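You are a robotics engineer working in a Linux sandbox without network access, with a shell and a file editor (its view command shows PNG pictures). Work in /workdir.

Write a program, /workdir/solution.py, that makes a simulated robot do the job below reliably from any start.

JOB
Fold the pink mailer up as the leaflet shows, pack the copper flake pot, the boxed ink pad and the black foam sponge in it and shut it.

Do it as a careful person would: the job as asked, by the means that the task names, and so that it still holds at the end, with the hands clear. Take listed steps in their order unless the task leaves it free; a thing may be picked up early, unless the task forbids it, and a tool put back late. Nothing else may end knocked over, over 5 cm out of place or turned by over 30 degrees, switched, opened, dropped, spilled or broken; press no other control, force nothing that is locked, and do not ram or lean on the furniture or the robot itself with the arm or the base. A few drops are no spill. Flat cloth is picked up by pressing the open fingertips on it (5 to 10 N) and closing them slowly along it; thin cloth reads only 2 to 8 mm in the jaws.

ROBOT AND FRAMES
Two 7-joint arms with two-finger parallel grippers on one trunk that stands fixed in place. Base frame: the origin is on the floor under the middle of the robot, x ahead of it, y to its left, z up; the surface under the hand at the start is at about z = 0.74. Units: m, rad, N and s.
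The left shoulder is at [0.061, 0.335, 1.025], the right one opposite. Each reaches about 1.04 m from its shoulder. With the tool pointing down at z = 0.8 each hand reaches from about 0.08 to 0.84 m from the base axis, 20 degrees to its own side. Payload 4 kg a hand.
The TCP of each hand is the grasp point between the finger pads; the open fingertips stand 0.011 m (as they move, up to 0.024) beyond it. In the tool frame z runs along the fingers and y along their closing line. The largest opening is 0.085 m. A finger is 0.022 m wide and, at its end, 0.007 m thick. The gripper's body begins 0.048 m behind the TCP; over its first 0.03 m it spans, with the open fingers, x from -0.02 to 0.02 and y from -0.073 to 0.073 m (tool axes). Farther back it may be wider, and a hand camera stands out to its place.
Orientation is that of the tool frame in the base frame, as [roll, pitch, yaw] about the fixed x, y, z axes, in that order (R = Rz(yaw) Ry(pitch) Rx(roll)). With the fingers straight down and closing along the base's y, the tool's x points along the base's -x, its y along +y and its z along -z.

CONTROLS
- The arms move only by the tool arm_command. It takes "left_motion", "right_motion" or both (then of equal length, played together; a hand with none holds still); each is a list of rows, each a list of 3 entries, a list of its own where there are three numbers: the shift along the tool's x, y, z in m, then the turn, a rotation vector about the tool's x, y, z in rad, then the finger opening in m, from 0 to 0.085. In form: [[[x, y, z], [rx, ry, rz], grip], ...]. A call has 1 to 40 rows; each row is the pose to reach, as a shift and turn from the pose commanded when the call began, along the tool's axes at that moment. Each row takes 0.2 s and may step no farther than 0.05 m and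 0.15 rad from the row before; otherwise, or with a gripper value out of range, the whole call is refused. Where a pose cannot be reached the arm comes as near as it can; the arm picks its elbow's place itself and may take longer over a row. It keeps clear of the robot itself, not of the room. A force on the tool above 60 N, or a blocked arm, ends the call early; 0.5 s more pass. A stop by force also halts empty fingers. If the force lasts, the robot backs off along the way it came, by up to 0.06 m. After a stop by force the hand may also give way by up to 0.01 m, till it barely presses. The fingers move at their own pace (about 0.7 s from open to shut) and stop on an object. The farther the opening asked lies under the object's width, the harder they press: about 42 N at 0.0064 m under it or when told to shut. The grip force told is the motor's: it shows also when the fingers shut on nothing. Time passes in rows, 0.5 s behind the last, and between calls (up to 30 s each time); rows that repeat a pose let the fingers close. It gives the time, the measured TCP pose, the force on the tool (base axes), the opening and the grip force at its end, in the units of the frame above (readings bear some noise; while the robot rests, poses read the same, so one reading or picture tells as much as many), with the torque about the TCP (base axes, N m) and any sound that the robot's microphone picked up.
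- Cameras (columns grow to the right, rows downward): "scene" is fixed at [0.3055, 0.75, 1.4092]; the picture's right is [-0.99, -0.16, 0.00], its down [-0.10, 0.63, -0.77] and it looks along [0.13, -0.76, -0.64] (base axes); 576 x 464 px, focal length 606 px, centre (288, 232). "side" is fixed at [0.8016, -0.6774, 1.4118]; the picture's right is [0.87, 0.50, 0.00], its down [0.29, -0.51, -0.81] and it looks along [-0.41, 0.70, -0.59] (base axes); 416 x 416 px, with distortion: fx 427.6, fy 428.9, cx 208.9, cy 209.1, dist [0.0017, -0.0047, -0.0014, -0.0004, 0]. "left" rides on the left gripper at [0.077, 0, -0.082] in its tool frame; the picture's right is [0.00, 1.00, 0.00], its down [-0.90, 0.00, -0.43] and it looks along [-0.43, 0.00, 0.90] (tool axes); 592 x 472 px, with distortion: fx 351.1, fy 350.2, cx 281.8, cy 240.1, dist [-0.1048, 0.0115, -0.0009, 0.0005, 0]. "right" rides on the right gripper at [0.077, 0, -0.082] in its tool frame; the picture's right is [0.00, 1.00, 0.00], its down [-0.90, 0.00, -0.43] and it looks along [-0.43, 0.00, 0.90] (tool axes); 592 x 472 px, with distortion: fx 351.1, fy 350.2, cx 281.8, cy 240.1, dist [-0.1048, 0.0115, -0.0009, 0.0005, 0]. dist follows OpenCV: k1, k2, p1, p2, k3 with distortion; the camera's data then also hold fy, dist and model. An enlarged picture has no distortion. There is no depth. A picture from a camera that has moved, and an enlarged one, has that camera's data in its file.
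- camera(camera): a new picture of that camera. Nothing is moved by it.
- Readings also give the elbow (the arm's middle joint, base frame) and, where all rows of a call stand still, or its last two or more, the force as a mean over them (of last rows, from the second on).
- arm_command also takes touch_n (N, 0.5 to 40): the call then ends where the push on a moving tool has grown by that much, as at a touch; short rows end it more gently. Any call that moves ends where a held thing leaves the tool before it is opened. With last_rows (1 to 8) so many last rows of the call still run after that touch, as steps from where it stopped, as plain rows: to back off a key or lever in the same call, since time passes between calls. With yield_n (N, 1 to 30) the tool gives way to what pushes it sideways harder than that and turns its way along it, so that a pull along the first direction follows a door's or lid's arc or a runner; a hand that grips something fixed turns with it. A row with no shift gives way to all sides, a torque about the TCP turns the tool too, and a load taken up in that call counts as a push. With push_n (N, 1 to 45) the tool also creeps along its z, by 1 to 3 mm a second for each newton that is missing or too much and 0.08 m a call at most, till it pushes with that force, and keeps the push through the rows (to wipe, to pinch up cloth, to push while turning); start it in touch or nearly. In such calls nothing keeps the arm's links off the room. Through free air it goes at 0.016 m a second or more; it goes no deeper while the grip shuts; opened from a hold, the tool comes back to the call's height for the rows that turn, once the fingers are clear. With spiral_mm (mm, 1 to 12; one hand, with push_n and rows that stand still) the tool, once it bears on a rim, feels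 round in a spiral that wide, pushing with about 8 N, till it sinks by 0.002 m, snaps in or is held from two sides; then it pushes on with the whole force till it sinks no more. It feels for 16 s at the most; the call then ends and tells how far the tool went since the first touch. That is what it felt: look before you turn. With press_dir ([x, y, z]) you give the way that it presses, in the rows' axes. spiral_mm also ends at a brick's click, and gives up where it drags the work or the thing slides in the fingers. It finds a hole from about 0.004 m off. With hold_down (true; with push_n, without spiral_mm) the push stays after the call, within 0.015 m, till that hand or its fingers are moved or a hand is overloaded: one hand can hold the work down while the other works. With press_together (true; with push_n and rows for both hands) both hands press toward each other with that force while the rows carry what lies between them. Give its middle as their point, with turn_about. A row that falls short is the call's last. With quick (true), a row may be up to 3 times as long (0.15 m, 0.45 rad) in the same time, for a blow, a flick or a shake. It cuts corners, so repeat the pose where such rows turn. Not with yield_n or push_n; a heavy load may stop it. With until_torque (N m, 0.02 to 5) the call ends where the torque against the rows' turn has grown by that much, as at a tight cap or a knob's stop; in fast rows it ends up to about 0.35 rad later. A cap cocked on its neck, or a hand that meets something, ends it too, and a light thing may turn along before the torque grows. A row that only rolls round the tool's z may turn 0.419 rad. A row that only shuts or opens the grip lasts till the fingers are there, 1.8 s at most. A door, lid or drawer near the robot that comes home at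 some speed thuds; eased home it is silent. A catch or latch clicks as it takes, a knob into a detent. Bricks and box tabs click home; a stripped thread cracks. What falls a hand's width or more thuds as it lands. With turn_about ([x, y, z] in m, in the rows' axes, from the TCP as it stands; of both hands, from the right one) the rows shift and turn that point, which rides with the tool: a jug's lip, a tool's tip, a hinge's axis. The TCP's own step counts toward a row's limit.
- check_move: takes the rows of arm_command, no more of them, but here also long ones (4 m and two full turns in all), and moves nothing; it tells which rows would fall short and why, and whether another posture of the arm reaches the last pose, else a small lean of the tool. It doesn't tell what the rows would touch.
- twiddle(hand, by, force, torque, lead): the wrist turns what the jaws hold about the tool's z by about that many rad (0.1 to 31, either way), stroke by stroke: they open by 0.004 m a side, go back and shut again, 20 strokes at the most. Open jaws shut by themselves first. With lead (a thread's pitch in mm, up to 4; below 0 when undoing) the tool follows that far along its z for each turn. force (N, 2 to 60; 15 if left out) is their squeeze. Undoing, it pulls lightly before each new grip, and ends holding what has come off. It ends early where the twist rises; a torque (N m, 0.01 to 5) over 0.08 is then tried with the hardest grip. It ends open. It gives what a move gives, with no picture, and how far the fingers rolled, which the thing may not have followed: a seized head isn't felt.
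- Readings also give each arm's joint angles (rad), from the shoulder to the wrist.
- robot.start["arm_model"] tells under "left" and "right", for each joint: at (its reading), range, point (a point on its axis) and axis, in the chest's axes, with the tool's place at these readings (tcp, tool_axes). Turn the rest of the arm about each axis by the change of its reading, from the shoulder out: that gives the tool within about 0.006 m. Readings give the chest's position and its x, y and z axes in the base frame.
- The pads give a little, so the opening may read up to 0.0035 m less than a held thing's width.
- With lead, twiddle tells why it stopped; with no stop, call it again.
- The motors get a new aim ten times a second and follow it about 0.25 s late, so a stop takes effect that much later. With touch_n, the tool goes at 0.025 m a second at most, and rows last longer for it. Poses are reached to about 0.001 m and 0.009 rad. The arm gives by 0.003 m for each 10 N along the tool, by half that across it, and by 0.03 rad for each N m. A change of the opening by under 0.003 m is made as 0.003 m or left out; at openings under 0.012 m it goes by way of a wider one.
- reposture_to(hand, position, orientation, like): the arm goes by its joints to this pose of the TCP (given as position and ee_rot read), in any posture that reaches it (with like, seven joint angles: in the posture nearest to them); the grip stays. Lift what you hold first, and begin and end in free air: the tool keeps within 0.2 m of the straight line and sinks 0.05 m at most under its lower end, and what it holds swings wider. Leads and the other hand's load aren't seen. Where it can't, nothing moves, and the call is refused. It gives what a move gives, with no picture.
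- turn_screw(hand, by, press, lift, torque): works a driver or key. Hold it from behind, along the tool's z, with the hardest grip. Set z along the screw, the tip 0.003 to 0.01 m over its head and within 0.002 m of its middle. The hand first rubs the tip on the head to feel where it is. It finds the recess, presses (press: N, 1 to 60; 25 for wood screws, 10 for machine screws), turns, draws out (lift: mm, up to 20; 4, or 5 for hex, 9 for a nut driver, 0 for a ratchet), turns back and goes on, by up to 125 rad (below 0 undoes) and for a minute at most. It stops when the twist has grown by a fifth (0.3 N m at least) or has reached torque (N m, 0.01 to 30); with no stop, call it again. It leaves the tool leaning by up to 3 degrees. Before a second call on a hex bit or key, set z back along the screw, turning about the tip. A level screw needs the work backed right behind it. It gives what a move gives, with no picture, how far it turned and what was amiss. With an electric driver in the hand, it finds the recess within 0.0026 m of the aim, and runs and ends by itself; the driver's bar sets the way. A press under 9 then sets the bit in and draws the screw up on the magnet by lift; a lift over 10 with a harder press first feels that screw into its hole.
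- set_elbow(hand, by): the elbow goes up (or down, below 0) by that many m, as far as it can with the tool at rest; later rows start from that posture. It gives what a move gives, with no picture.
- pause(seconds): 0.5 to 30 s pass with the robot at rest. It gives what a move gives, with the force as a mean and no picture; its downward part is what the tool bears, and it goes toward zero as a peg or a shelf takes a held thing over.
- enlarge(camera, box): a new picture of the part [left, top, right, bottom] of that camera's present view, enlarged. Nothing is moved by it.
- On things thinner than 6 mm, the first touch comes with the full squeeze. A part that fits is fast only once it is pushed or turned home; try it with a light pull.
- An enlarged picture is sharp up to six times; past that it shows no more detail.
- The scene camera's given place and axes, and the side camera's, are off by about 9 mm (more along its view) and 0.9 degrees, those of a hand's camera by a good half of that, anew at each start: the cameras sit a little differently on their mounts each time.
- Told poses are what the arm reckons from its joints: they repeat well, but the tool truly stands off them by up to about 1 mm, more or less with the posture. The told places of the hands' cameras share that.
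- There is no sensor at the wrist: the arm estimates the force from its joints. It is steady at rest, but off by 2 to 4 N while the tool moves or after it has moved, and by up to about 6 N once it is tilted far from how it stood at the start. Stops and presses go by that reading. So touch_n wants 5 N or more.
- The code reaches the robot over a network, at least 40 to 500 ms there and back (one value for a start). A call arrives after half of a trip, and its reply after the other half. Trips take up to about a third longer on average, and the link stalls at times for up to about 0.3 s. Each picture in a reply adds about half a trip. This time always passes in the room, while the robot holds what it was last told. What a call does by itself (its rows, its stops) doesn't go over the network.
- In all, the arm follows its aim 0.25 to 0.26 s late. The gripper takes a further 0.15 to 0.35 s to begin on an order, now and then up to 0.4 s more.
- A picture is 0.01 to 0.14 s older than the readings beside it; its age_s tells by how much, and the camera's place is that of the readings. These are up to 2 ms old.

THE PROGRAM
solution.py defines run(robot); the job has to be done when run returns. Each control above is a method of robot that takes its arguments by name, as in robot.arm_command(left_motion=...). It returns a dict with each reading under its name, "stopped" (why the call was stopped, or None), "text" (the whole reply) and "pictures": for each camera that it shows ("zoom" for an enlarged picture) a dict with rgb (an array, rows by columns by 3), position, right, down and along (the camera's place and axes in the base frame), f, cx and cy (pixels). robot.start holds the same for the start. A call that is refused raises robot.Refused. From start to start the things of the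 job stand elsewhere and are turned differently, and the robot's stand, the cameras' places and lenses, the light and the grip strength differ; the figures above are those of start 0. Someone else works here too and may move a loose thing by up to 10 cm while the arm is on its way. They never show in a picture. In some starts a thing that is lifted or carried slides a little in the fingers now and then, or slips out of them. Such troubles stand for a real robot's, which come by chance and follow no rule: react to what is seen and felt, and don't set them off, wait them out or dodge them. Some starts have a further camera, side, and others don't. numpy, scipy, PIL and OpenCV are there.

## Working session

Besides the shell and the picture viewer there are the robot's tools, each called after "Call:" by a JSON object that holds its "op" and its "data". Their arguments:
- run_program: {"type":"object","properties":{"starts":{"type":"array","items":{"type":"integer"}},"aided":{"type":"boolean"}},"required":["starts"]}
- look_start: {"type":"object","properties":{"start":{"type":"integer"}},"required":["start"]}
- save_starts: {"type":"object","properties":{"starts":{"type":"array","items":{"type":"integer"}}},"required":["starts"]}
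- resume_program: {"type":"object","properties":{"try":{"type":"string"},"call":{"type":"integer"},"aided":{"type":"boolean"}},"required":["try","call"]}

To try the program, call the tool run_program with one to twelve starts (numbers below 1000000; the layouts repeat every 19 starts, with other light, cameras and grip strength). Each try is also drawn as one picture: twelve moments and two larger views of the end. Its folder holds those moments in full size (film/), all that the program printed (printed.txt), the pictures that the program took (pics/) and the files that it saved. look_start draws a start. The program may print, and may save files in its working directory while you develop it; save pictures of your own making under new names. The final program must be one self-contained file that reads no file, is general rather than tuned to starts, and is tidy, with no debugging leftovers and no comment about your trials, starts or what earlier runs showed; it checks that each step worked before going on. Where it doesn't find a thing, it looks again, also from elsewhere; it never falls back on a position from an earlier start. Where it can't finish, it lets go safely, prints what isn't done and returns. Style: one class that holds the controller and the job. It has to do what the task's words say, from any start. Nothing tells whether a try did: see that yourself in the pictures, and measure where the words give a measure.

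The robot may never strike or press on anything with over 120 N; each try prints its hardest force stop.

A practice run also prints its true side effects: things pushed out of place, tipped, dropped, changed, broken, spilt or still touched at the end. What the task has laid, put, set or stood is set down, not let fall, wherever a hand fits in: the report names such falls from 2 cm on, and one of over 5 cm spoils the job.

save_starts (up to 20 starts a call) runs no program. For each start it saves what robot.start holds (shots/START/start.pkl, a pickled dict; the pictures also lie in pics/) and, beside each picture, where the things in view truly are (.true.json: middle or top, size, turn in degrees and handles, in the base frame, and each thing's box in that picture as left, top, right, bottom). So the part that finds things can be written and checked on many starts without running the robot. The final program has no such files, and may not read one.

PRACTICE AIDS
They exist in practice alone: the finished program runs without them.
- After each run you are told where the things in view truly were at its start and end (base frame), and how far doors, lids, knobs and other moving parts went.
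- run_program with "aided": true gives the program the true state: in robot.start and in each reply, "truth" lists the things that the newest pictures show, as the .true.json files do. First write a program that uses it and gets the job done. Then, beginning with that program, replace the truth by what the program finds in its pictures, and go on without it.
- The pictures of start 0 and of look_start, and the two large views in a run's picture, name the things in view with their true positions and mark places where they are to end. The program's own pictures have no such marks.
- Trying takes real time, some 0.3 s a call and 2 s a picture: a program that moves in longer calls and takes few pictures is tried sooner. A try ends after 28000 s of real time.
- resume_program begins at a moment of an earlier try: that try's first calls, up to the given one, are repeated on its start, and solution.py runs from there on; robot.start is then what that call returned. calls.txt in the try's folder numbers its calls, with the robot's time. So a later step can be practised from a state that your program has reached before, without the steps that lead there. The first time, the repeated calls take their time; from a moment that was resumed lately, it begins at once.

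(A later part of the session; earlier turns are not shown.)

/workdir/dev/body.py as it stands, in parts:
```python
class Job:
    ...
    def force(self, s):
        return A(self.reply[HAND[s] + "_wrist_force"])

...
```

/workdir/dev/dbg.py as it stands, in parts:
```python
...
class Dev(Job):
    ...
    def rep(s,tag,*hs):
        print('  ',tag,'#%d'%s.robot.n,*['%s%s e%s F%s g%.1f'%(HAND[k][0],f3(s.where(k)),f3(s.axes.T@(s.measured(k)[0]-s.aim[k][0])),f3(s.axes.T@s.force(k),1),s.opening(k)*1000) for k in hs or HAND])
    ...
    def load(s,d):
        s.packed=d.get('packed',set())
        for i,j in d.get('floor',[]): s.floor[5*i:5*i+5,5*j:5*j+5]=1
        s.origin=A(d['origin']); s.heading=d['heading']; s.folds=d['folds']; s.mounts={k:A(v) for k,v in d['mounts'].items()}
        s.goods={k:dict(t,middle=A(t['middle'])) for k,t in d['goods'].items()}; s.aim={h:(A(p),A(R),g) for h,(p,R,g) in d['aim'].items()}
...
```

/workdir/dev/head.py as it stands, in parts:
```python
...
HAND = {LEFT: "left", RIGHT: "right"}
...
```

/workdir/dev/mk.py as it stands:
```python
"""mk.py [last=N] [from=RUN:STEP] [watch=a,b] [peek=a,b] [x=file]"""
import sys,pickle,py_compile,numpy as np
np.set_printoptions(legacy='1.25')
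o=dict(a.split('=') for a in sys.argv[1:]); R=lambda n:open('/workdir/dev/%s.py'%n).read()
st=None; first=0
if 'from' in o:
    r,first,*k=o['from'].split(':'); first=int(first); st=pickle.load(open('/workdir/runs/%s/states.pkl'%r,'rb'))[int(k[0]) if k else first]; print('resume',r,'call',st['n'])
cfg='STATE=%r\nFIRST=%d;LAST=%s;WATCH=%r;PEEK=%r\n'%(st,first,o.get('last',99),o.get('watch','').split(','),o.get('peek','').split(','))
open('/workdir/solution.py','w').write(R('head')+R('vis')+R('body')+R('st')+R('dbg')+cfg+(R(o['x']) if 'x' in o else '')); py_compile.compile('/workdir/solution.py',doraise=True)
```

```bash
cd /workdir && for s in 33 34; do echo == $s; awk '/^2 raise/,/^3 turn/' runs/069_start$s/log.txt | cut -c1-220; done; echo == 36; awk '/^4 crease/,/^5 raise/' runs/069_start36/log.txt | cut -c1-220; echo == 21;  awk '/^5 raise/,/^6 fold/' runs/069_start21/log.txt | cut -c1-220; echo == 29;  awk '/^5 raise/,/^6 fold/' runs/069_start29/log.txt | cut -c1-220; awk '/^10 roll/,/^11 roll/' runs/069_start29/log.txt | cut -c1-220
```

```text
== 33
2 raise the front wall #75 t=147
   plan #76 -1 -0.035 0
   preload #84 r[-121 -38 0] e[-9 -3 2] F[-15 -2 6] g0.0
   >> 85 stopped in row 11 (left hand): the force on the tool passed its limit at 60 N (the readings are from after the stop); the commande
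While trying to raise the front wall: stopped in row 11 (left hand): the force on the tool passed its limit at 60 N (the readings are from after the stop); the commanded pose is now the measured one
   locate #96 met 0.98 at[572 40] 62 err[0.6 -0.2] -0.4 
  #100 again  ('[-0 1 1]', 0, 0)
   plan #101 -1 -0.035 0
   preload #108 r[-121 -37 0] e[-9 -2 2] F[-17 0 7] g0.0
   locate #112 met 0.85 at[577 43] 63 err[-0.1 0.2] -0.4 F=16
   pushed #115 r[-31 -35 47] e[0 -0 2] F[-4 -1 0] g0.0
   >> 117 stopped in row 5 (left hand): the held thing left the tool
   locate #122 met 0.97 at[578 43] 63 err[0.7 -0.3] -0.1 F=53/49
3 turn the blank square #123 t=261
== 34
2 raise the front wall #99 t=166
   plan #112 1 0.035 35
   preload #119 l[-120 37 0] e[-8 2 2] F[-12 -1 7] g0.0
   >> 120 stopped in row 17 (right hand): the force on the tool passed its limit at 60 N (the readings are from after the stop); the command
While trying to raise the front wall: stopped in row 17 (right hand): the force on the tool passed its limit at 60 N (the readings are from after the stop); the commanded pose is now the measured one
   locate #131 met 0.97 at[433 97] -33 err[-0.6 0.3] 0.5 F=14?
  #135 again F=12 ('[1 0 1]', -1, 0)
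   plan #140 1 0.035 20
   pushed #147 l[-35 34 48] e[-2 -1 1] F[-2 -1 2] g0.0
   >> 149 stopped in row 5 (right hand): the held thing left the tool
   locate #154 met 0.97 at[440 95] -34 err[-0.9 0.5] 0.3 F=59/56
3 turn the blank square #155 t=245
== 36
4 crease the front wall #108 t=217
   plan #109 1 0.035 0
   >> 116 stopped in row 14 (right hand): the force on the tool passed its limit at 60 N (the readings are from after the stop); the command
While trying to crease the front wall: stopped in row 14 (right hand): the force on the tool passed its limit at 60 N (the readings are from after the stop); the commanded pose is now the measured one
   >> 122 right hand out of reach, approached as far as the arm can: row 3 (row 3: joint 6 at its end (1 is at the shoulder); short by 0.035
   locate #127 met 0.98 at[478 -4] 0 err[0.3 0.5] 0.4 F=79? Lfe=-10/-8 Rfe=-10/-8
5 raise the back wall #128 t=262
== 21
5 raise the back wall #122 t=235
While trying to raise the back wall: the fingers did not close on the card
   locate #138 met 0.94 at[464 15] 2 err[0.2 0.2] -0.2 
  #142 again Lfe=-31 Rfe=-31 ('[-0 -0 2]', 0, 0)
   locate #166 met 0.94 at[489 0] 0 err[0.1 0.3] 0.3 B=64? Rfe=-27
6 fold the left front ear #167 t=328
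== 29
5 raise the back wall #109 t=218
   >> 110 left hand out of reach, approached as far as the arm can: row 9 (row 9: joint 1 at its end (1 is at the shoulder); short by 0.011 
   >> 111 left hand out of reach, approached as far as the arm can: row 1 (row 1: joint 1 at its end (1 is at the shoulder); short by 0.023 
While trying to raise the back wall: out of reach, approached as far as the arm can: row 1 (row 1: joint 1 at its end (1 is at the shoulder); short by 0.023 m and 0.017 rad)
   locate #120 met 0.94 at[401 -3] -0 err[0.1 0.4] -0.4 
  #124 again Lfe=-33 Rfe=-33 ('[-0 -0 2]', 0, 0)
   locate #148 met 0.85 at[491 0] -0 err[-1.1 0.2] -0.2 B=64? Rfe=-30?
6 fold the left front ear #149 t=298
10 roll the right side wall #199 t=426
   >> 209 stopped in row 20 (right hand): the held thing left the tool
   (37:35)   >> 217 heard: click, click
   >> 218 stopped in row 1 (right hand): the held thing left the tool
   >> 219 stopped in row 4 (right hand): the held thing left the tool
   >> 220 stopped in row 4 (right hand): the held thing left the tool
   >> 221 stopped in row 4 (right hand): the held thing left the tool
   >> 222 stopped in row 4 (right hand): the held thing left the tool
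   >> 223 stopped in row 4 (right hand): the held thing left the tool
   >> 224 stopped in row 4 (right hand): the held thing left the tool
   >> 225 stopped in row 3 (right hand): the held thing left the tool
   >> 226 stopped in row 4 (right hand): the held thing left the tool
While trying to roll the right side wall: stopped in row 4 (right hand): the held thing left the tool; the commanded pose is now the measured one
   locate #237 met 0.94 at[494 3] -0 err[0.0 0.1] -0.1 F=91? B=90? Lfe=96/88 Rfe=94/90 Ro=91 Rt=89/92 Ri=91/87
11 roll the left side wall #238 t=507
```

```bash
cd /workdir && echo == 26; awk '/^12 pack/,/^The/' runs/069_start26/log.txt | cut -c1-240; echo == 33; awk '/^15 fold/,/^The/' runs/069_start33/log.txt | cut -c1-240; echo == 36; awk '/^15 fold/,/^The/' runs/069_start36/log.txt | cut -c1-240; echo == 31; awk '/^10 roll/,/^11/' runs/069_start31/log.txt | cut -c1-240; ls runs/069_start26
```

```text
== 26
12 pack the copper flake pot #267 t=543
   locate #281 met 0.92 at[497 -1] -1 err[2.2 0.8] -0.6 Lfe=95/90
   contents 628.0 ('coppe', '[25 24 19]') ('boxed', '[-113 -423 11]') ('black', '[6 -440 9]')
13 pack the black foam sponge #285 t=580
   locate #299 met 0.92 at[497 -1] -0 err[1.9 0.9] -0.5 Lfe=95/90
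   contents 1371.0 ('coppe', '[25 24 19]') ('boxed', '[-113 -423 11]') ('black', '[15 -20 16]')
14 pack the boxed ink pad #303 t=616
   locate #317 met 0.92 at[497 -1] -1 err[2.2 0.7] -0.6 Lfe=95/90
   contents 2769.0 ('coppe', '[25 25 19]') ('boxed', '[-23 12 14]') ('black', '[15 -20 16]')
15 fold the tuck flap and the right wing #321 t=651
   wing #334 r[57 -44 128] e[-1 -1 -0] F[-4 -7 -2] g8.0
   locate #340 met 0.87 at[493 1] 0 err[1.1 1.1] 0.4 tuck=52/57 Rw=96
16 fold the left wing #341 t=700
   wing #350 l[54 45 129] e[1 3 1] F[-0 6 4] g8.4
   >> 352 stopped in row 5 (right hand): the held thing left the tool
   locate #357 met 0.87 at[493 3] 1 err[-2.1 1.2] -0.2 Lfe=95/90 Lt=88/92 Lw=51/95
  #361 again Lbe=90 Lfe=90 Li=88 Lo=90 Lt=92 Lw=95 Rfe=90 Ri=88 Ro=90 Rt=92 Rw=95 tuck=55 ('[2 -1 1]', 0, 0)
   wing #370 l[57 54 130] e[3 12 2] F[0 21 7] g33.6
   >> 372 stopped in row 4 (right hand): the held thing left the tool
   locate #377 met 0.82 at[495 4] 2 err[-2.1 0.5] -0.7 tuck=52/44 Lfe=95/90 Lt=87/92 Lw=54/101
  #381 again Lfe=90 Li=88 Lo=90 Lt=92 Lw=101 Rfe=90 Ri=88 Ro=90 Rt=91 Rw=95 tuck=44 ('[2 -1 1]', 1, 0)
   wing #389 l[55 45 129] e[1 3 1] F[1 5 6] g8.0
   >> 391 stopped in row 5 (right hand): the held thing left the tool
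   locate #396 met 0.81 at[495 5] 3 err[-1.7 1.1] -0.1 tuck=50/44 Lt=87/92 Lw=101/103
17 shut the lid #397 t=831
   lid75 #405 l[-31 29 82] e[-1 -1 2] F[-3 2 2] g40.5 r[-2 -98 61] e[1 1 19] F[-9 -4 34] g81.5
   home #406 l[-50 29 67] e[-1 -0 3] F[-0 2 4] g60.8 r[-2 -98 61] e[1 1 19] F[-9 -4 34] g81.5
   >> 408 stopped in row 5 (right hand): the held thing left the tool
   locate #413 met 0.93 at[495 6] 3 err[-2.4 0.8] 0.3 lid=91/88 tuck=89/92 Lfe=95/90 Lt=87/92 Lw=95/102 Rw=95
The mailer is folded, packed and shut.
== 33
15 fold the tuck flap and the right wing #334 t=797
   wing #347 r[57 -43 128] e[-1 -0 -0] F[-6 -2 -0] g8.4
   locate #353 met 0.98 at[494 1] -0 err[0.1 -0.6] -0.2 tuck=46/51 Rfe=94/90 Rt=88/92 Rw=99/96
16 fold the left wing #354 t=849
   wing #363 l[53 44 129] e[-0 2 1] F[-1 2 1] g8.4
   >> 365 stopped in row 5 (right hand): the held thing left the tool
   locate #370 met 0.97 at[495 2] -0 err[-0.0 -0.4] -0.4 Lfe=95/90 Lw=100/98 Rt=88/92
17 shut the lid #371 t=897
   >> 378 stopped in row 4 (right hand): the held thing left the tool
   >> 379 stopped in row 29 (left hand): the held thing left the tool
   lid75 #380 l[-29 31 81] e[1 1 1] F[-1 0 3] g42.0 r[-3 -99 40] e[-0 0 1] F[1 -0 -1] g75.6
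   home #381 l[-47 30 68] e[3 0 5] F[-0 1 7] g60.8 r[-3 -99 40] e[-0 0 0] F[0 -0 -3] g75.6
   locate #387 met 0.99 at[501 12] 2 err[-0.2 -0.6] 0.1 lid=48 Lfe=95/90 Lbe=94/90 Rt=88/92
  #391 again B=91 F=90 Lbe=90 Lfe=90 Li=90 Lo=90 Lt=89 Lw=97 Rfe=90 Ri=87 Ro=90 Rt=92 Rw=96 lid=47 tuck=42 ('[0 1 1]', 0, 0)
   lid75 #399 l[-31 30 82] e[-1 -0 2] F[-1 1 3] g40.4 r[-1 -98 63] e[2 1 20] F[-7 -4 34] g78.0
   home #400 l[-51 30 65] e[-2 -0 1] F[-1 -0 2] g60.4 r[-1 -98 63] e[2 1 20] F[-7 -4 34] g78.0
   >> 402 stopped in row 5 (right hand): the held thing left the tool
   locate #407 met 0.99 at[502 13] 2 err[-0.2 -0.5] 0.1 lid=90 tuck=89 Rt=88/92
The mailer is folded, packed and shut.
== 36
15 fold the tuck flap and the right wing #317 t=703
   wing #330 r[57 -44 128] e[-0 -2 0] F[1 -2 2] g8.1
   locate #336 met 0.97 at[494 1] 0 err[0.3 -0.1] 0.2 tuck=45/49 Rfe=95/90 Rw=99/96
  #340 again Lbe=90 Lfe=90 Li=89 Lo=90 Lt=91 Rfe=90 Ri=90 Ro=90 Rt=90 Rw=96 tuck=49 ('[-0 0 1]', 0, 0)
   wing #353 r[57 -44 128] e[-0 -2 -0] F[0 -3 1] g8.1
   locate #359 met 0.98 at[494 -1] -0 err[0.2 -0.5] -0.1 tuck=52/57 Rfe=95/90
16 fold the left wing #360 t=807
   wing #368 l[54 44 129] e[0 2 1] F[-4 4 4] g8.3
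   >> 370 stopped in row 5 (right hand): the held thing left the tool
   locate #375 met 0.97 at[496 1] -0 err[0.5 -0.3] -0.1 Lw=100/97 Rfe=95/90
17 shut the lid #376 t=851
   >> 384 stopped in row 25 (left hand): the held thing left the tool
   lid75 #385 l[-28 30 82] e[2 -0 2] F[1 -0 5] g43.9 r[-1 -97 61] e[2 2 20] F[-4 -2 40] g80.9
   home #386 l[-49 30 64] e[0 0 0] F[2 0 5] g61.1 r[-1 -97 61] e[2 2 20] F[-4 -2 40] g80.9
   >> 388 stopped in row 5 (right hand): the held thing left the tool
   locate #393 met 1.00 at[496 2] -0 err[-0.3 0.2] -0.1 lid=90 tuck=89 Lfe=95/90 Lw=95/97 Rw=95/100
The mailer is folded, packed and shut.
== 31
10 roll the right side wall #202 t=413
   >> 212 stopped in row 20 (right hand): the held thing left the tool
   (37:35)   (44:42)   (50:49)   (55:53)   (55:53)   (55:52)   (55:52)   (55:53)   seat #231 r[27 -90 13] e[2 0 25] F[-10 -12 50] g10.9
   prop #237 l[-49 -30 52] e[-7 -0 -0] F[-11 2 6] g0.0
   >> 243 heard: click, click
   (37:35)   (44:42)   seat #248 r[28 -87 12] e[2 3 22] F[-5 -6 40] g9.9
   locate #256 met 0.97 at[496 2] -0 err[0.7 -0.3] -0.2 F=91? B=91? Lfe=95/88 Ro=92/90 Rt=89/93 Ri=91/86
11 roll the left side wall #257 t=529
calls.txt
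film
film.png
log.txt
pics
pics.pkl
printed.txt
sheet0.jpg
solution.py
states.pkl
```

```bash
cd /workdir && sed -n 76,88p runs/069_start33/calls.txt | cut -c1-260; echo; sed -n 112,122p runs/069_start34/calls.txt | cut -c1-260; echo; sed -n 109,118p runs/069_start36/calls.txt | cut -c1-260; echo; sed -n 122,132p runs/069_start21/calls.txt | cut -c1-260; for s in 19 20 21 22 23 27 29 31 34; do echo == $s; awk '/^16 fold/,/^The/' runs/069_start$s/log.txt | grep -E "locate|lid75" | cut -c1-150; done
```

```text
76 147.3 s check_move
77 153.5 s arm_command
78 155.0 s arm_command
79 156.2 s arm_command
80 157.3 s arm_command
81 158.3 s arm_command
82 159.4 s arm_command
83 163.6 s arm_command
84 166.0 s arm_command
85 169.0 s arm_command
86 170.6 s arm_command
87 171.9 s arm_command
88 174.9 s arm_command

112 167.1 s check_move
113 172.9 s arm_command
114 174.1 s arm_command
115 175.1 s arm_command
116 175.9 s arm_command
117 176.8 s arm_command
118 179.9 s arm_command
119 182.2 s arm_command
120 186.3 s arm_command
121 189.1 s arm_command
122 190.1 s arm_command

109 217.5 s check_move
110 222.2 s arm_command
111 223.5 s arm_command
112 224.6 s arm_command
113 225.4 s arm_command
114 226.3 s arm_command
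115 230.5 s arm_command
116 234.0 s arm_command
117 237.2 s arm_command
118 239.3 s arm_command

122 235.1 s arm_command
123 238.4 s arm_command
124 240.6 s arm_command
125 246.2 s arm_command
126 248.1 s arm_command
127 250.5 s arm_command
128 252.4 s arm_command
129 253.4 s arm_command
130 255.5 s arm_command
131 257.3 s arm_command
132 259.9 s arm_command
== 19
   locate #349 met 0.98 at[495 3] 0 err[1.2 0.2] 0.2 Lt=88/93 Li=91/86 Lw=100/95 Rw=99/95
   lid75 #359 l[-29 30 82] e[1 -1 2] F[-1 1 5] g42.0 r[-3 -99 43] e[0 -0 0] F[1 -3 -2] g75.6
   locate #366 met 1.00 at[492 11] 0 err[0.0 0.3] 0.4 lid=91? tuck=89? Lfe=94/90 Lt=87/93 Li=91/86 Lw=95 Rw=95
== 20
   locate #354 met 0.97 at[494 2] -0 err[-0.5 -0.3] -0.2 Lt=88/92 Lw=100/96 Rfe=94/90 Rt=88/93 Ri=91/86
   lid75 #363 l[-30 31 82] e[-1 1 2] F[-2 -1 5] g40.8 r[-1 -97 61] e[2 2 19] F[-7 -3 33] g81.2
   locate #371 met 1.00 at[495 3] -0 err[-0.7 -0.0] -0.1 lid=89? tuck=89? Lfe=95/90 Lt=88/92 Lw=95 Rfe=94/90 Rt=87/93 Ri=91/86 Rw=95
== 21
   locate #365 met 0.97 at[494 2] 0 err[-0.1 -0.6] 0.3 Lbe=94/90 Lt=88/92 Lw=98/95 Rt=88/94 Ri=91/86
   lid75 #374 l[-30 30 82] e[0 -0 2] F[0 0 2] g40.7 r[0 -98 61] e[3 1 20] F[-5 -4 32] g80.3
   locate #382 met 1.00 at[496 5] 1 err[0.1 -0.4] -0.5 lid=90? tuck=89? Lfe=95/90 Lbe=94/90 Lt=87/92 Lw=95 Rfe=94/90 Rt=87/94 Ri=91/86 Rw=95
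== 22
   locate #350 met 0.97 at[496 1] 0 err[0.6 -0.2] 0.3 tuck=47/51 Lt=88/93 Li=91/86 Lw=100/97 Rfe=94/90
   lid75 #359 l[-32 31 82] e[-2 1 2] F[-2 1 5] g40.8 r[-1 -97 62] e[2 1 19] F[-5 -4 36] g78.0
   locate #367 met 1.00 at[496 2] 1 err[0.6 -0.0] -0.3 lid=90? tuck=89? Lfe=95/90 Lbe=94/90 Lt=88/93 Li=91/86 Lw=95 Rfe=94/90 Rw=95
== 23
   locate #374 met 0.98 at[496 2] -0 err[0.8 -0.4] -0.3 tuck=46/50 Lt=88/94 Li=91/86 Lw=100/96 Rfe=94/90 Rt=88/94 Ri=91/86
   lid75 #383 l[-32 30 82] e[-2 -0 2] F[-2 1 6] g41.6 r[-2 -98 63] e[1 1 19] F[-4 -2 35] g77.9
   locate #391 met 1.00 at[496 2] -0 err[-0.4 0.1] -0.2 lid=90 tuck=89 Lfe=94/90 Lt=87/94 Li=91/86 Lw=95 Rt=87/94 Ri=91/86 Rw=95
== 27
   locate #340 met 0.97 at[497 2] 0 err[-0.4 0.2] 0.3 Lfe=95/90 Lt=88/93 Li=91/86 Lw=100/97 Rt=88/93 Ri=91/86
   lid75 #349 l[-29 30 81] e[1 0 1] F[3 0 2] g42.8 r[-1 -97 60] e[2 2 17] F[-6 -4 39] g82.8
   locate #357 met 1.00 at[500 5] 1 err[0.1 -0.1] -0.1 lid=90? tuck=89? Lfe=95/90 Lbe=94/90 Lt=87/93 Li=91/86 Lw=95/97 Rt=87/93 Ri=91/86 Rw=95/97
== 29
   locate #362 met 0.97 at[493 1] -0 err[-0.7 0.5] -0.1 Lw=99/95 Rfe=94/90 Rt=88/92
   lid75 #373 l[-30 30 80] e[0 -0 0] F[-1 -1 3] g41.2 r[1 -95 59] e[4 3 18] F[-5 -1 37] g84.4
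   locate #381 met 1.00 at[496 5] -0 err[-0.9 0.2] -0.2 lid=90? tuck=89? Lfe=96/90 Lbe=94/90 Lw=95 Rfe=94/90 Rt=88/92 Rw=95
== 31
   locate #399 met 0.97 at[494 3] -0 err[0.1 0.5] -0.0 Lw=99/95 Rt=87/93 Ri=91/87 Rw=100/95
   lid75 #409 l[-29 30 79] e[1 -0 -1] F[0 0 1] g43.1 r[-5 -99 36] e[-2 0 -4] F[1 -1 -1] g73.5
   locate #416 met 1.00 at[492 11] 1 err[-0.3 0.4] -0.5 lid=91 tuck=89 Lfe=95/90 Lw=95 Rt=87/92 Ri=91/87 Rw=95
== 34
   locate #402 met 0.96 at[493 2] 1 err[-0.5 1.0] -0.1 tuck=50/54 Lt=88/94 Li=91/86 Lw=99/96
   lid75 #411 l[-31 30 82] e[-1 0 2] F[-0 -1 3] g41.6 r[-1 -98 62] e[2 1 18] F[-7 0 35] g79.2
   locate #419 met 1.00 at[494 2] 1 err[-0.3 0.5] 0.0 lid=90? tuck=89? Lfe=94/90 Lt=88/94 Li=91/86 Lw=95 Rfe=94/90 Rw=95
```

```bash
cd /workdir && grep -h survey runs/069_start*/log.txt; python3 - <<'E'
import json,glob
for k in range(19):
    T={}
    for f in glob.glob('/workdir/shots/%d/**/*.true.json'%k,recursive=True):
        d=json.load(open(f)); d=d if isinstance(d,list) else d.get('things',d)
        for t in d: T[t['name']]=t
    print(k,[ (n,[round(x,3) for x in t.get('centre',[0])],t.get('yaw')) for n,t in T.items() if 'leaf' in n.lower() or n=='pink mailer'])
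print(set(T))
E
```

```text
   survey #23 met 0.95 at[385 -21] -20 err[0.6 0.4] 0.0
   survey #23 met 0.95 at[462 65] 5 err[-0.6 0.7] -0.2
   survey #23 met 0.94 at[550 -3] -11 err[-0.1 0.1] 0.1
   survey #23 met 0.94 at[559 118] 32 err[0.5 0.1] -0.3
   survey #23 met 0.94 at[545 -68] -15 err[-0.1 -0.2] 0.5
   survey #23 met 0.94 at[531 -0] -159 err[-0.2 0.7] -0.3
   survey #23 met 0.94 at[376 15] 1 err[0.3 0.5] 0.4
   survey #23 met 0.95 at[349 -38] 8 err[-0.8 0.4] -0.1
   survey #23 met 0.95 at[442 -46] 31 err[-0.0 0.7] -0.6
   survey #23 met 0.95 at[566 35] 61 err[0.1 0.3] -0.5
   survey #23 met 0.95 at[426 99] -33 err[-0.3 1.1] 0.2
   survey #23 met 0.95 at[573 -17] 59 err[0.6 0.1] 0.1
0 [('pink mailer', [0.384, -0.021, 0.741], -110.0)]
1 [('pink mailer', [0.463, 0.064, 0.741], -85.0)]
2 [('pink mailer', [0.55, -0.003, 0.741], -101.0)]
3 [('pink mailer', [0.559, 0.118, 0.741], -58.0)]
4 [('pink mailer', [0.545, -0.068, 0.741], -105.0)]
5 [('pink mailer', [0.49, 0.059, 0.741], -66.0)]
6 [('pink mailer', [0.542, -0.06, 0.741], -48.0)]
7 [('pink mailer', [0.531, -0.001, 0.741], 111.0)]
8 [('pink mailer', [0.376, 0.015, 0.741], -89.0)]
9 [('pink mailer', [0.569, -0.043, 0.741], -40.0)]
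10 [('pink mailer', [0.35, -0.038, 0.741], -82.0)]
11 [('pink mailer', [0.533, 0.044, 0.741], -103.0)]
12 [('pink mailer', [0.442, -0.047, 0.741], -58.0)]
13 [('pink mailer', [0.547, -0.021, 0.741], -63.0)]
14 [('pink mailer', [0.566, 0.035, 0.741], -29.0)]
15 [('pink mailer', [0.426, 0.098, 0.741], -123.0)]
16 [('pink mailer', [0.541, 0.041, 0.741], -110.0)]
17 [('pink mailer', [0.572, -0.017, 0.741], -31.0)]
18 [('pink mailer', [0.542, 0.072, 0.741], -30.0)]
{'copper flake pot', 'pink mailer left wall top', 'pink mailer right front ear', 'black foam sponge', 'pink mailer left lid wing', 'pink mailer left back ear', 'pink mailer front wall', 'pink mailer lid', 'pink mailer left outer wall', 'pink mailer back wall', 'pink mailer right outer wall', 'boxed ink pad', 'pink mailer', 'pink mailer inside', 'pink mailer tuck flap', 'pink mailer left inner wall'}
```

```bash
cd /workdir && grep -h lid75 runs/065_start*/log.txt | cut -c1-130; cat > dev/x10.py <<'E'
_go=Job.go
def go(self,s,*stops,**o):
    try: return _go(self,s,*stops,**o)
    finally:
        if self.k in(2,4) and max(np.linalg.norm(self.force(h)) for h in HAND)>12: self.rep('go')
Dev.go=go
E
python3 dev/mk.py last=4 x=x10
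```

```text
   lid75 #361 l[-30 30 84] e[-1 -0 2] F[4 -1 2] g41.6 r[-0 -98 62] e[3 1 19] F[-7 -5 33] g78.5
   lid75 #353 l[-29 30 84] e[-0 -0 3] F[1 0 5] g40.9 r[-1 -97 62] e[2 2 19] F[-6 -5 33] g78.0
   lid75 #353 l[-30 29 84] e[-0 -1 2] F[0 2 4] g41.6 r[-1 -97 61] e[2 1 20] F[-8 -2 39] g80.8
   lid75 #360 l[-28 30 84] e[1 0 2] F[-1 3 3] g41.1 r[-1 -98 62] e[2 1 19] F[-5 -4 36] g78.0
   lid75 #352 l[-31 31 83] e[-1 1 1] F[-4 2 3] g42.0 r[0 -98 62] e[3 1 18] F[-5 -1 31] g79.2
   lid75 #371 l[-30 30 82] e[-1 0 1] F[-0 -0 1] g40.8 r[-2 -97 62] e[1 1 19] F[-6 -1 35] g80.0
   lid75 #390 l[-30 31 82] e[-1 1 1] F[-1 2 1] g41.2 r[-1 -97 63] e[2 2 19] F[-7 -0 35] g80.0
   lid75 #409 l[-30 30 82] e[-0 0 0] F[-2 2 1] g41.2 r[-1 -98 63] e[3 1 20] F[-6 -2 35] g79.2
   lid75 #356 l[-29 30 84] e[0 0 2] F[1 -0 3] g41.3 r[-0 -98 60] e[3 1 20] F[-6 -3 35] g80.9
   lid75 #410 l[-31 30 82] e[-2 0 0] F[-2 -1 5] g41.6 r[1 -97 62] e[4 1 20] F[-5 -4 34] g79.2
   lid75 #429 l[-30 31 82] e[-1 1 1] F[2 -1 3] g41.3 r[0 -98 62] e[3 1 18] F[-5 -5 35] g79.5
   lid75 #448 l[-31 30 82] e[-1 -0 1] F[-0 0 2] g41.3 r[-1 -97 63] e[2 2 19] F[-6 -3 36] g79.2
   lid75 #467 l[-31 30 82] e[-1 -0 1] F[-2 -2 2] g41.3 r[-2 -96 63] e[1 2 20] F[-6 -3 36] g78.9
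   lid75 #355 l[-32 30 82] e[-2 0 1] F[-2 1 0] g41.2 r[2 -97 62] e[5 2 19] F[-2 -1 34] g78.4
   lid75 #374 l[-31 30 82] e[-1 0 1] F[-2 0 1] g41.6 r[-1 -97 61] e[2 2 18] F[-5 -1 36] g80.0
   lid75 #393 l[-31 30 83] e[-1 0 1] F[-2 -0 -0] g41.6 r[-1 -97 62] e[2 1 19] F[-4 -2 35] g79.2
   lid75 #413 l[-30 30 82] e[0 0 0] F[0 -1 1] g41.2 r[-1 -98 62] e[3 1 21] F[-3 -1 36] g79.2
   lid75 #360 l[-30 30 84] e[-1 1 2] F[0 -1 0] g41.5 r[-1 -97 62] e[2 2 20] F[-6 -1 36] g79.9
   lid75 #413 l[-29 31 85] e[0 1 3] F[1 -0 4] g41.3 r[-2 -97 60] e[1 1 19] F[-6 -4 33] g81.9
   lid75 #353 l[-29 30 84] e[0 0 2] F[-1 0 4] g41.2 r[-1 -97 62] e[2 1 19] F[-6 -3 36] g79.2
```

Call:
{"op": "run_program", "data": {"starts": [33,34,36], "aided": true}}

```text
start 33: the program ran to its end; ended at 336 s after 149 calls; force stops 0; side effects: none; picture: runs/070_start33/film.png
truly, at the start (base frame, m): pink mailer middle [0.566, 0.035, 0.741], turned -29.0 degrees; copper flake pot middle [0.468, 0.332, 0.756], turned -164.0 degrees; pink mailer inside top [0.568, 0.039, 0.743], turned -29.0 degrees; boxed ink pad middle [0.493, -0.274, 0.751], turned -66.0 degrees; black foam sponge middle [0.595, -0.34, 0.749]; pink mailer left back ear middle [0.508, 0.167, 0.741], turned to 0.0 degrees (shut 90.0, open 0.0); pink mailer left lid wing middle [0.56, 0.239, 0.741], turned to 0.0 degrees (shut 90.0, open 0.0); pink mailer left outer wall middle [0.457, 0.097, 0.741], turned to -0.0 degrees (shut 90.0, open 0.0); pink mailer left wall top middle [0.427, 0.114, 0.741], turned to 0.0 degrees (shut 90.0, open 0.0); pink mailer left inner wall middle [0.397, 0.131, 0.741], turned to 0.0 degrees (shut 90.0, open 0.0); pink mailer back wall middle [0.609, 0.112, 0.741], turned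 to -0.0 degrees (shut 90.0, open 0.0); pink mailer lid middle [0.652, 0.187, 0.741], turned to -0.0 degrees (shut 90.0, open 0.0); pink mailer left front ear middle [0.423, 0.017, 0.741], turned to -0.0 degrees (shut 90.0, open 0.0); pink mailer tuck flap middle [0.692, 0.259, 0.741], turned to -0.0 degrees (shut 90.0, open 0.0); pink mailer front wall middle [0.523, -0.041, 0.741], turned to 0.0 degrees (shut 90.0, open 0.0); pink mailer right lid wing middle [0.743, 0.136, 0.741], turned to 0.0 degrees (shut 90.0, open 0.0)
truly, at the end (base frame, m): pink mailer middle [0.461, -0.002, 0.742], turned -90.0 degrees; copper flake pot middle [0.459, 0.44, 0.756], turned -163.0 degrees; pink mailer inside top [0.465, -0.002, 0.743], turned -90.0 degrees; boxed ink pad middle [0.48, -0.439, 0.751], turned -65.0 degrees; black foam sponge middle [0.6, -0.44, 0.749]; pink mailer right inner wall middle [0.46, -0.196, 0.742], turned to 0.0 degrees (shut 90.0, open 0.0); pink mailer left inner wall middle [0.462, 0.193, 0.742], turned to 0.0 degrees (shut 90.0, open 0.0); pink mailer right wall top middle [0.461, -0.161, 0.742], turned to -0.0 degrees (shut 90.0, open 0.0); pink mailer left wall top middle [0.462, 0.158, 0.742], turned to 0.0 degrees (shut 90.0, open 0.0); pink mailer right front ear middle [0.385, -0.112, 0.769], turned to -32.8 degrees (shut 90.0, open 0.0); pink mailer left front ear middle [0.387, 0.11, 0.769], turned to -32.8 degrees (shut 90.0, open 0.0); pink mailer right outer wall middle [0.461, -0.127, 0.742], turned to 0.0 degrees (shut 90.0, open 0.0); pink mailer left outer wall middle [0.462, 0.123, 0.742], turned to 0.0 degrees (shut 90.0, open 0.0); pink mailer right back ear middle [0.547, -0.117, 0.742], turned to 0.0 degrees (shut 90.0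, open 0.0); pink mailer left back ear middle [0.549, 0.113, 0.742], turned to 0.6 degrees (shut 90.0, open 0.0); pink mailer right lid wing middle [0.636, -0.108, 0.742], turned to 0.0 degrees (shut 90.0, open 0.0)
truly, parts that move: pink mailer left back ear turns from 90 (shut) to 0 (open) degrees: 0 at the start, 0 to 0.6 on the way, 0.6 at the end; pink mailer left lid wing turns from 90 (shut) to 0 (open) degrees: 0 at the start, 0 to 0.2 on the way, 0.2 at the end; pink mailer left outer wall turns from 90 (shut) to 0 (open) degrees: -0 at the start, -0 to 0.5 on the way, 0 at the end; pink mailer left wall top turns from 90 (shut) to 0 (open) degrees: 0 at the start, 0 to 0 on the way, 0 at the end; pink mailer left inner wall turns from 90 (shut) to 0 (open) degrees: 0 at the start, 0 to 0 on the way, 0 at the end; pink mailer back wall turns from 90 (shut) to 0 (open) degrees: -0 at the start, -0 to -0 on the way, 0 at the end; pink mailer lid turns from 90 (shut) to 0 (open) degrees: -0 at the start, -0.1 to -0 on the way, -0 at the end; pink mailer left front ear turns from 90 (shut) to 0 (open) degrees: -0 at the start, -36.1 to -0 on the way, -32.8 at the end
1 again; The mailer is folded, packed and shut.

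start 34: the program ran to its end; ended at 257 s after 142 calls; force stops 1, the hardest at 60 N; side effects: none; picture: runs/070_start34/film.png
truly, at the start (base frame, m): pink mailer middle [0.426, 0.098, 0.741], turned -123.0 degrees; copper flake pot middle [0.367, 0.374, 0.756], turned -133.0 degrees; pink mailer inside top [0.429, 0.096, 0.743], turned -123.0 degrees; boxed ink pad middle [0.336, -0.259, 0.751], turned -161.0 degrees; black foam sponge middle [0.513, -0.256, 0.749]; pink mailer left inner wall middle [0.531, 0.261, 0.741], turned to 0.0 degrees (shut 90.0, open 0.0); pink mailer left wall top middle [0.513, 0.233, 0.741], turned to 0.0 degrees (shut 90.0, open 0.0); pink mailer left outer wall middle [0.494, 0.203, 0.741], turned to -0.0 degrees (shut 90.0, open 0.0); pink mailer left front ear middle [0.415, 0.242, 0.741], turned to -0.0 degrees (shut 90.0, open 0.0); pink mailer left back ear middle [0.561, 0.148, 0.741], turned to 0.0 degrees (shut 90.0, open 0.0); pink mailer right lid wing middle [0.516, -0.085, 0.741], turned to 0.0 degrees (shut 90.0, open 0.0); pink mailer right back ear middle [0.436, -0.045, 0.741], turned to 0.0 degrees (shut 90.0, open 0.0); pink mailer front wall middle [0.352, 0.146, 0.741], turned to 0.0 degrees (shut 90.0, open 0.0); pink mailer left lid wing middle [0.63, 0.092, 0.741], turned to 0.0 degrees (shut 90.0, open 0.0); pink mailer back wall middle [0.5, 0.05, 0.741], turned to -0.0 degrees (shut 90.0, open 0.0); pink mailer tuck flap middle [0.642, -0.041, 0.741], turned to -0.0 degrees (shut 90.0, open 0.0)
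truly, at the end (base frame, m): pink mailer middle [0.47, 0.0, 0.742], turned -90.0 degrees; copper flake pot middle [0.36, 0.479, 0.756], turned -133.0 degrees; pink mailer inside top [0.474, 0.0, 0.743], turned -90.0 degrees; boxed ink pad middle [0.36, -0.421, 0.751], turned -161.0 degrees; black foam sponge middle [0.519, -0.44, 0.749]; pink mailer left inner wall middle [0.47, 0.194, 0.742], turned to 0.0 degrees (shut 90.0, open 0.0); pink mailer right inner wall middle [0.471, -0.194, 0.742], turned to -0.0 degrees (shut 90.0, open 0.0); pink mailer left wall top middle [0.47, 0.16, 0.742], turned to -0.0 degrees (shut 90.0, open 0.0); pink mailer right wall top middle [0.471, -0.16, 0.742], turned to -0.0 degrees (shut 90.0, open 0.0); pink mailer left front ear middle [0.405, 0.115, 0.77], turned to -4.9 degrees (shut 90.0, open 0.0); pink mailer right front ear middle [0.406, -0.115, 0.77], turned to -4.9 degrees (shut 90.0, open 0.0); pink mailer left outer wall middle [0.47, 0.125, 0.742], turned to -0.0 degrees (shut 90.0, open 0.0); pink mailer right outer wall middle [0.471, -0.125, 0.742], turned to -0.0 degrees (shut 90.0, open 0.0); pink mailer left back ear middle [0.557, 0.116, 0.742], turned to 0.2 degrees (shut 90.0, open 0.0); pink mailer right back ear middle [0.558, -0.114, 0.742], turned to 0.2 degrees (shut 90.0, open 0.0); pink mailer front wall middle [0.407, 0.0, 0.772], turned to 77.0 degrees (shut 90.0, open 0.0)
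truly, parts that move: pink mailer left inner wall turns from 90 (shut) to 0 (open) degrees: 0 at the start, 0 to 0 on the way, 0 at the end; pink mailer left wall top turns from 90 (shut) to 0 (open) degrees: 0 at the start, 0 to 0 on the way, -0 at the end; pink mailer left outer wall turns from 90 (shut) to 0 (open) degrees: -0 at the start, -0 to 0.2 on the way, -0 at the end; pink mailer left front ear turns from 90 (shut) to 0 (open) degrees: -0 at the start, -8.3 to 0.1 on the way, -4.9 at the end; pink mailer left back ear turns from 90 (shut) to 0 (open) degrees: 0 at the start, 0 to 0.2 on the way, 0.2 at the end; pink mailer right lid wing turns from 90 (shut) to 0 (open) degrees: 0 at the start, 0 to 0 on the way, 0 at the end; pink mailer right back ear turns from 90 (shut) to 0 (open) degrees: 0 at the start, 0 to 0.2 on the way, 0.2 at the end; pink mailer front wall turns from 90 (shut) to 0 (open) degrees: 0 at the start, 0 to 138.8 on the way, 77 at the end
0 again; The mailer is folded, packed and shut.

start 36: the program ran to its end; ended at 248 s after 123 calls; force stops 0; side effects: none; picture: runs/070_start36/film.png
truly, at the start (base frame, m): pink mailer middle [0.572, -0.017, 0.741], turned -31.0 degrees; copper flake pot middle [0.463, 0.262, 0.756], turned -11.0 degrees; pink mailer inside top [0.575, -0.014, 0.743], turned -31.0 degrees; boxed ink pad middle [0.509, -0.276, 0.751], turned 86.0 degrees; black foam sponge middle [0.573, -0.272, 0.749]; pink mailer left lid wing middle [0.572, 0.187, 0.741], turned to 0.0 degrees (shut 90.0, open 0.0); pink mailer left back ear middle [0.518, 0.116, 0.741], turned to 0.0 degrees (shut 90.0, open 0.0); pink mailer left inner wall middle [0.406, 0.082, 0.741], turned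 to 0.0 degrees (shut 90.0, open 0.0); pink mailer left wall top middle [0.435, 0.065, 0.741], turned to 0.0 degrees (shut 90.0, open 0.0); pink mailer left outer wall middle [0.465, 0.047, 0.741], turned to -0.0 degrees (shut 90.0, open 0.0); pink mailer lid middle [0.662, 0.133, 0.741], turned to -0.0 degrees (shut 90.0, open 0.0); pink mailer back wall middle [0.618, 0.059, 0.741], turned to -0.0 degrees (shut 90.0, open 0.0); pink mailer tuck flap middle [0.704, 0.204, 0.741], turned to -0.0 degrees (shut 90.0, open 0.0); pink mailer left front ear middle [0.429, -0.033, 0.741], turned to -0.0 degrees (shut 90.0, open 0.0); pink mailer front wall middle [0.528, -0.092, 0.741], turned to 0.0 degrees (shut 90.0, open 0.0); pink mailer right front ear middle [0.627, -0.15, 0.741], turned to -0.0 degrees (shut 90.0, open 0.0)
truly, at the end (base frame, m): pink mailer middle [0.464, -0.001, 0.742], turned -90.0 degrees; copper flake pot middle [0.459, 0.437, 0.756], turned -16.0 degrees; pink mailer inside top [0.468, -0.001, 0.743], turned -90.0 degrees; boxed ink pad middle [0.5, -0.44, 0.751], turned 85.0 degrees; black foam sponge middle [0.62, -0.42, 0.749]; pink mailer right inner wall middle [0.462, -0.195, 0.742], turned to -0.0 degrees (shut 90.0, open 0.0); pink mailer left inner wall middle [0.465, 0.193, 0.742], turned to -0.0 degrees (shut 90.0, open 0.0); pink mailer right wall top middle [0.463, -0.161, 0.742], turned to -0.0 degrees (shut 90.0, open 0.0); pink mailer left wall top middle [0.465, 0.159, 0.742], turned to -0.0 degrees (shut 90.0, open 0.0); pink mailer left front ear middle [0.39, 0.111, 0.769], turned to -28.9 degrees (shut 90.0, open 0.0); pink mailer right front ear middle [0.389, -0.112, 0.769], turned to -28.9 degrees (shut 90.0, open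 0.0); pink mailer right outer wall middle [0.463, -0.126, 0.742], turned to 0.5 degrees (shut 90.0, open 0.0); pink mailer left outer wall middle [0.465, 0.124, 0.742], turned to 0.5 degrees (shut 90.0, open 0.0); pink mailer right back ear middle [0.55, -0.117, 0.742], turned to 0.2 degrees (shut 90.0, open 0.0); pink mailer left back ear middle [0.551, 0.113, 0.742], turned to 0.4 degrees (shut 90.0, open 0.0); pink mailer right lid wing middle [0.638, -0.108, 0.742], turned to 0.0 degrees (shut 90.0, open 0.0)
truly, parts that move: pink mailer left lid wing turns from 90 (shut) to 0 (open) degrees: 0 at the start, 0 to 0.2 on the way, 0.2 at the end; pink mailer left back ear turns from 90 (shut) to 0 (open) degrees: 0 at the start, 0 to 0.4 on the way, 0.4 at the end; pink mailer left inner wall turns from 90 (shut) to 0 (open) degrees: 0 at the start, 0 to 0 on the way, -0 at the end; pink mailer left wall top turns from 90 (shut) to 0 (open) degrees: 0 at the start, 0 to 0 on the way, -0 at the end; pink mailer left outer wall turns from 90 (shut) to 0 (open) degrees: -0 at the start, -0 to 0.5 on the way, 0.5 at the end; pink mailer lid turns from 90 (shut) to 0 (open) degrees: -0 at the start, -0.1 to -0 on the way, -0.1 at the end; pink mailer back wall turns from 90 (shut) to 0 (open) degrees: -0 at the start, -0 to 0.1 on the way, 0.1 at the end; pink mailer tuck flap turns from 90 (shut) to 0 (open) degrees: -0 at the start, -0 to -0 on the way, 0 at the end
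0 again; The mailer is folded, packed and shut.
```

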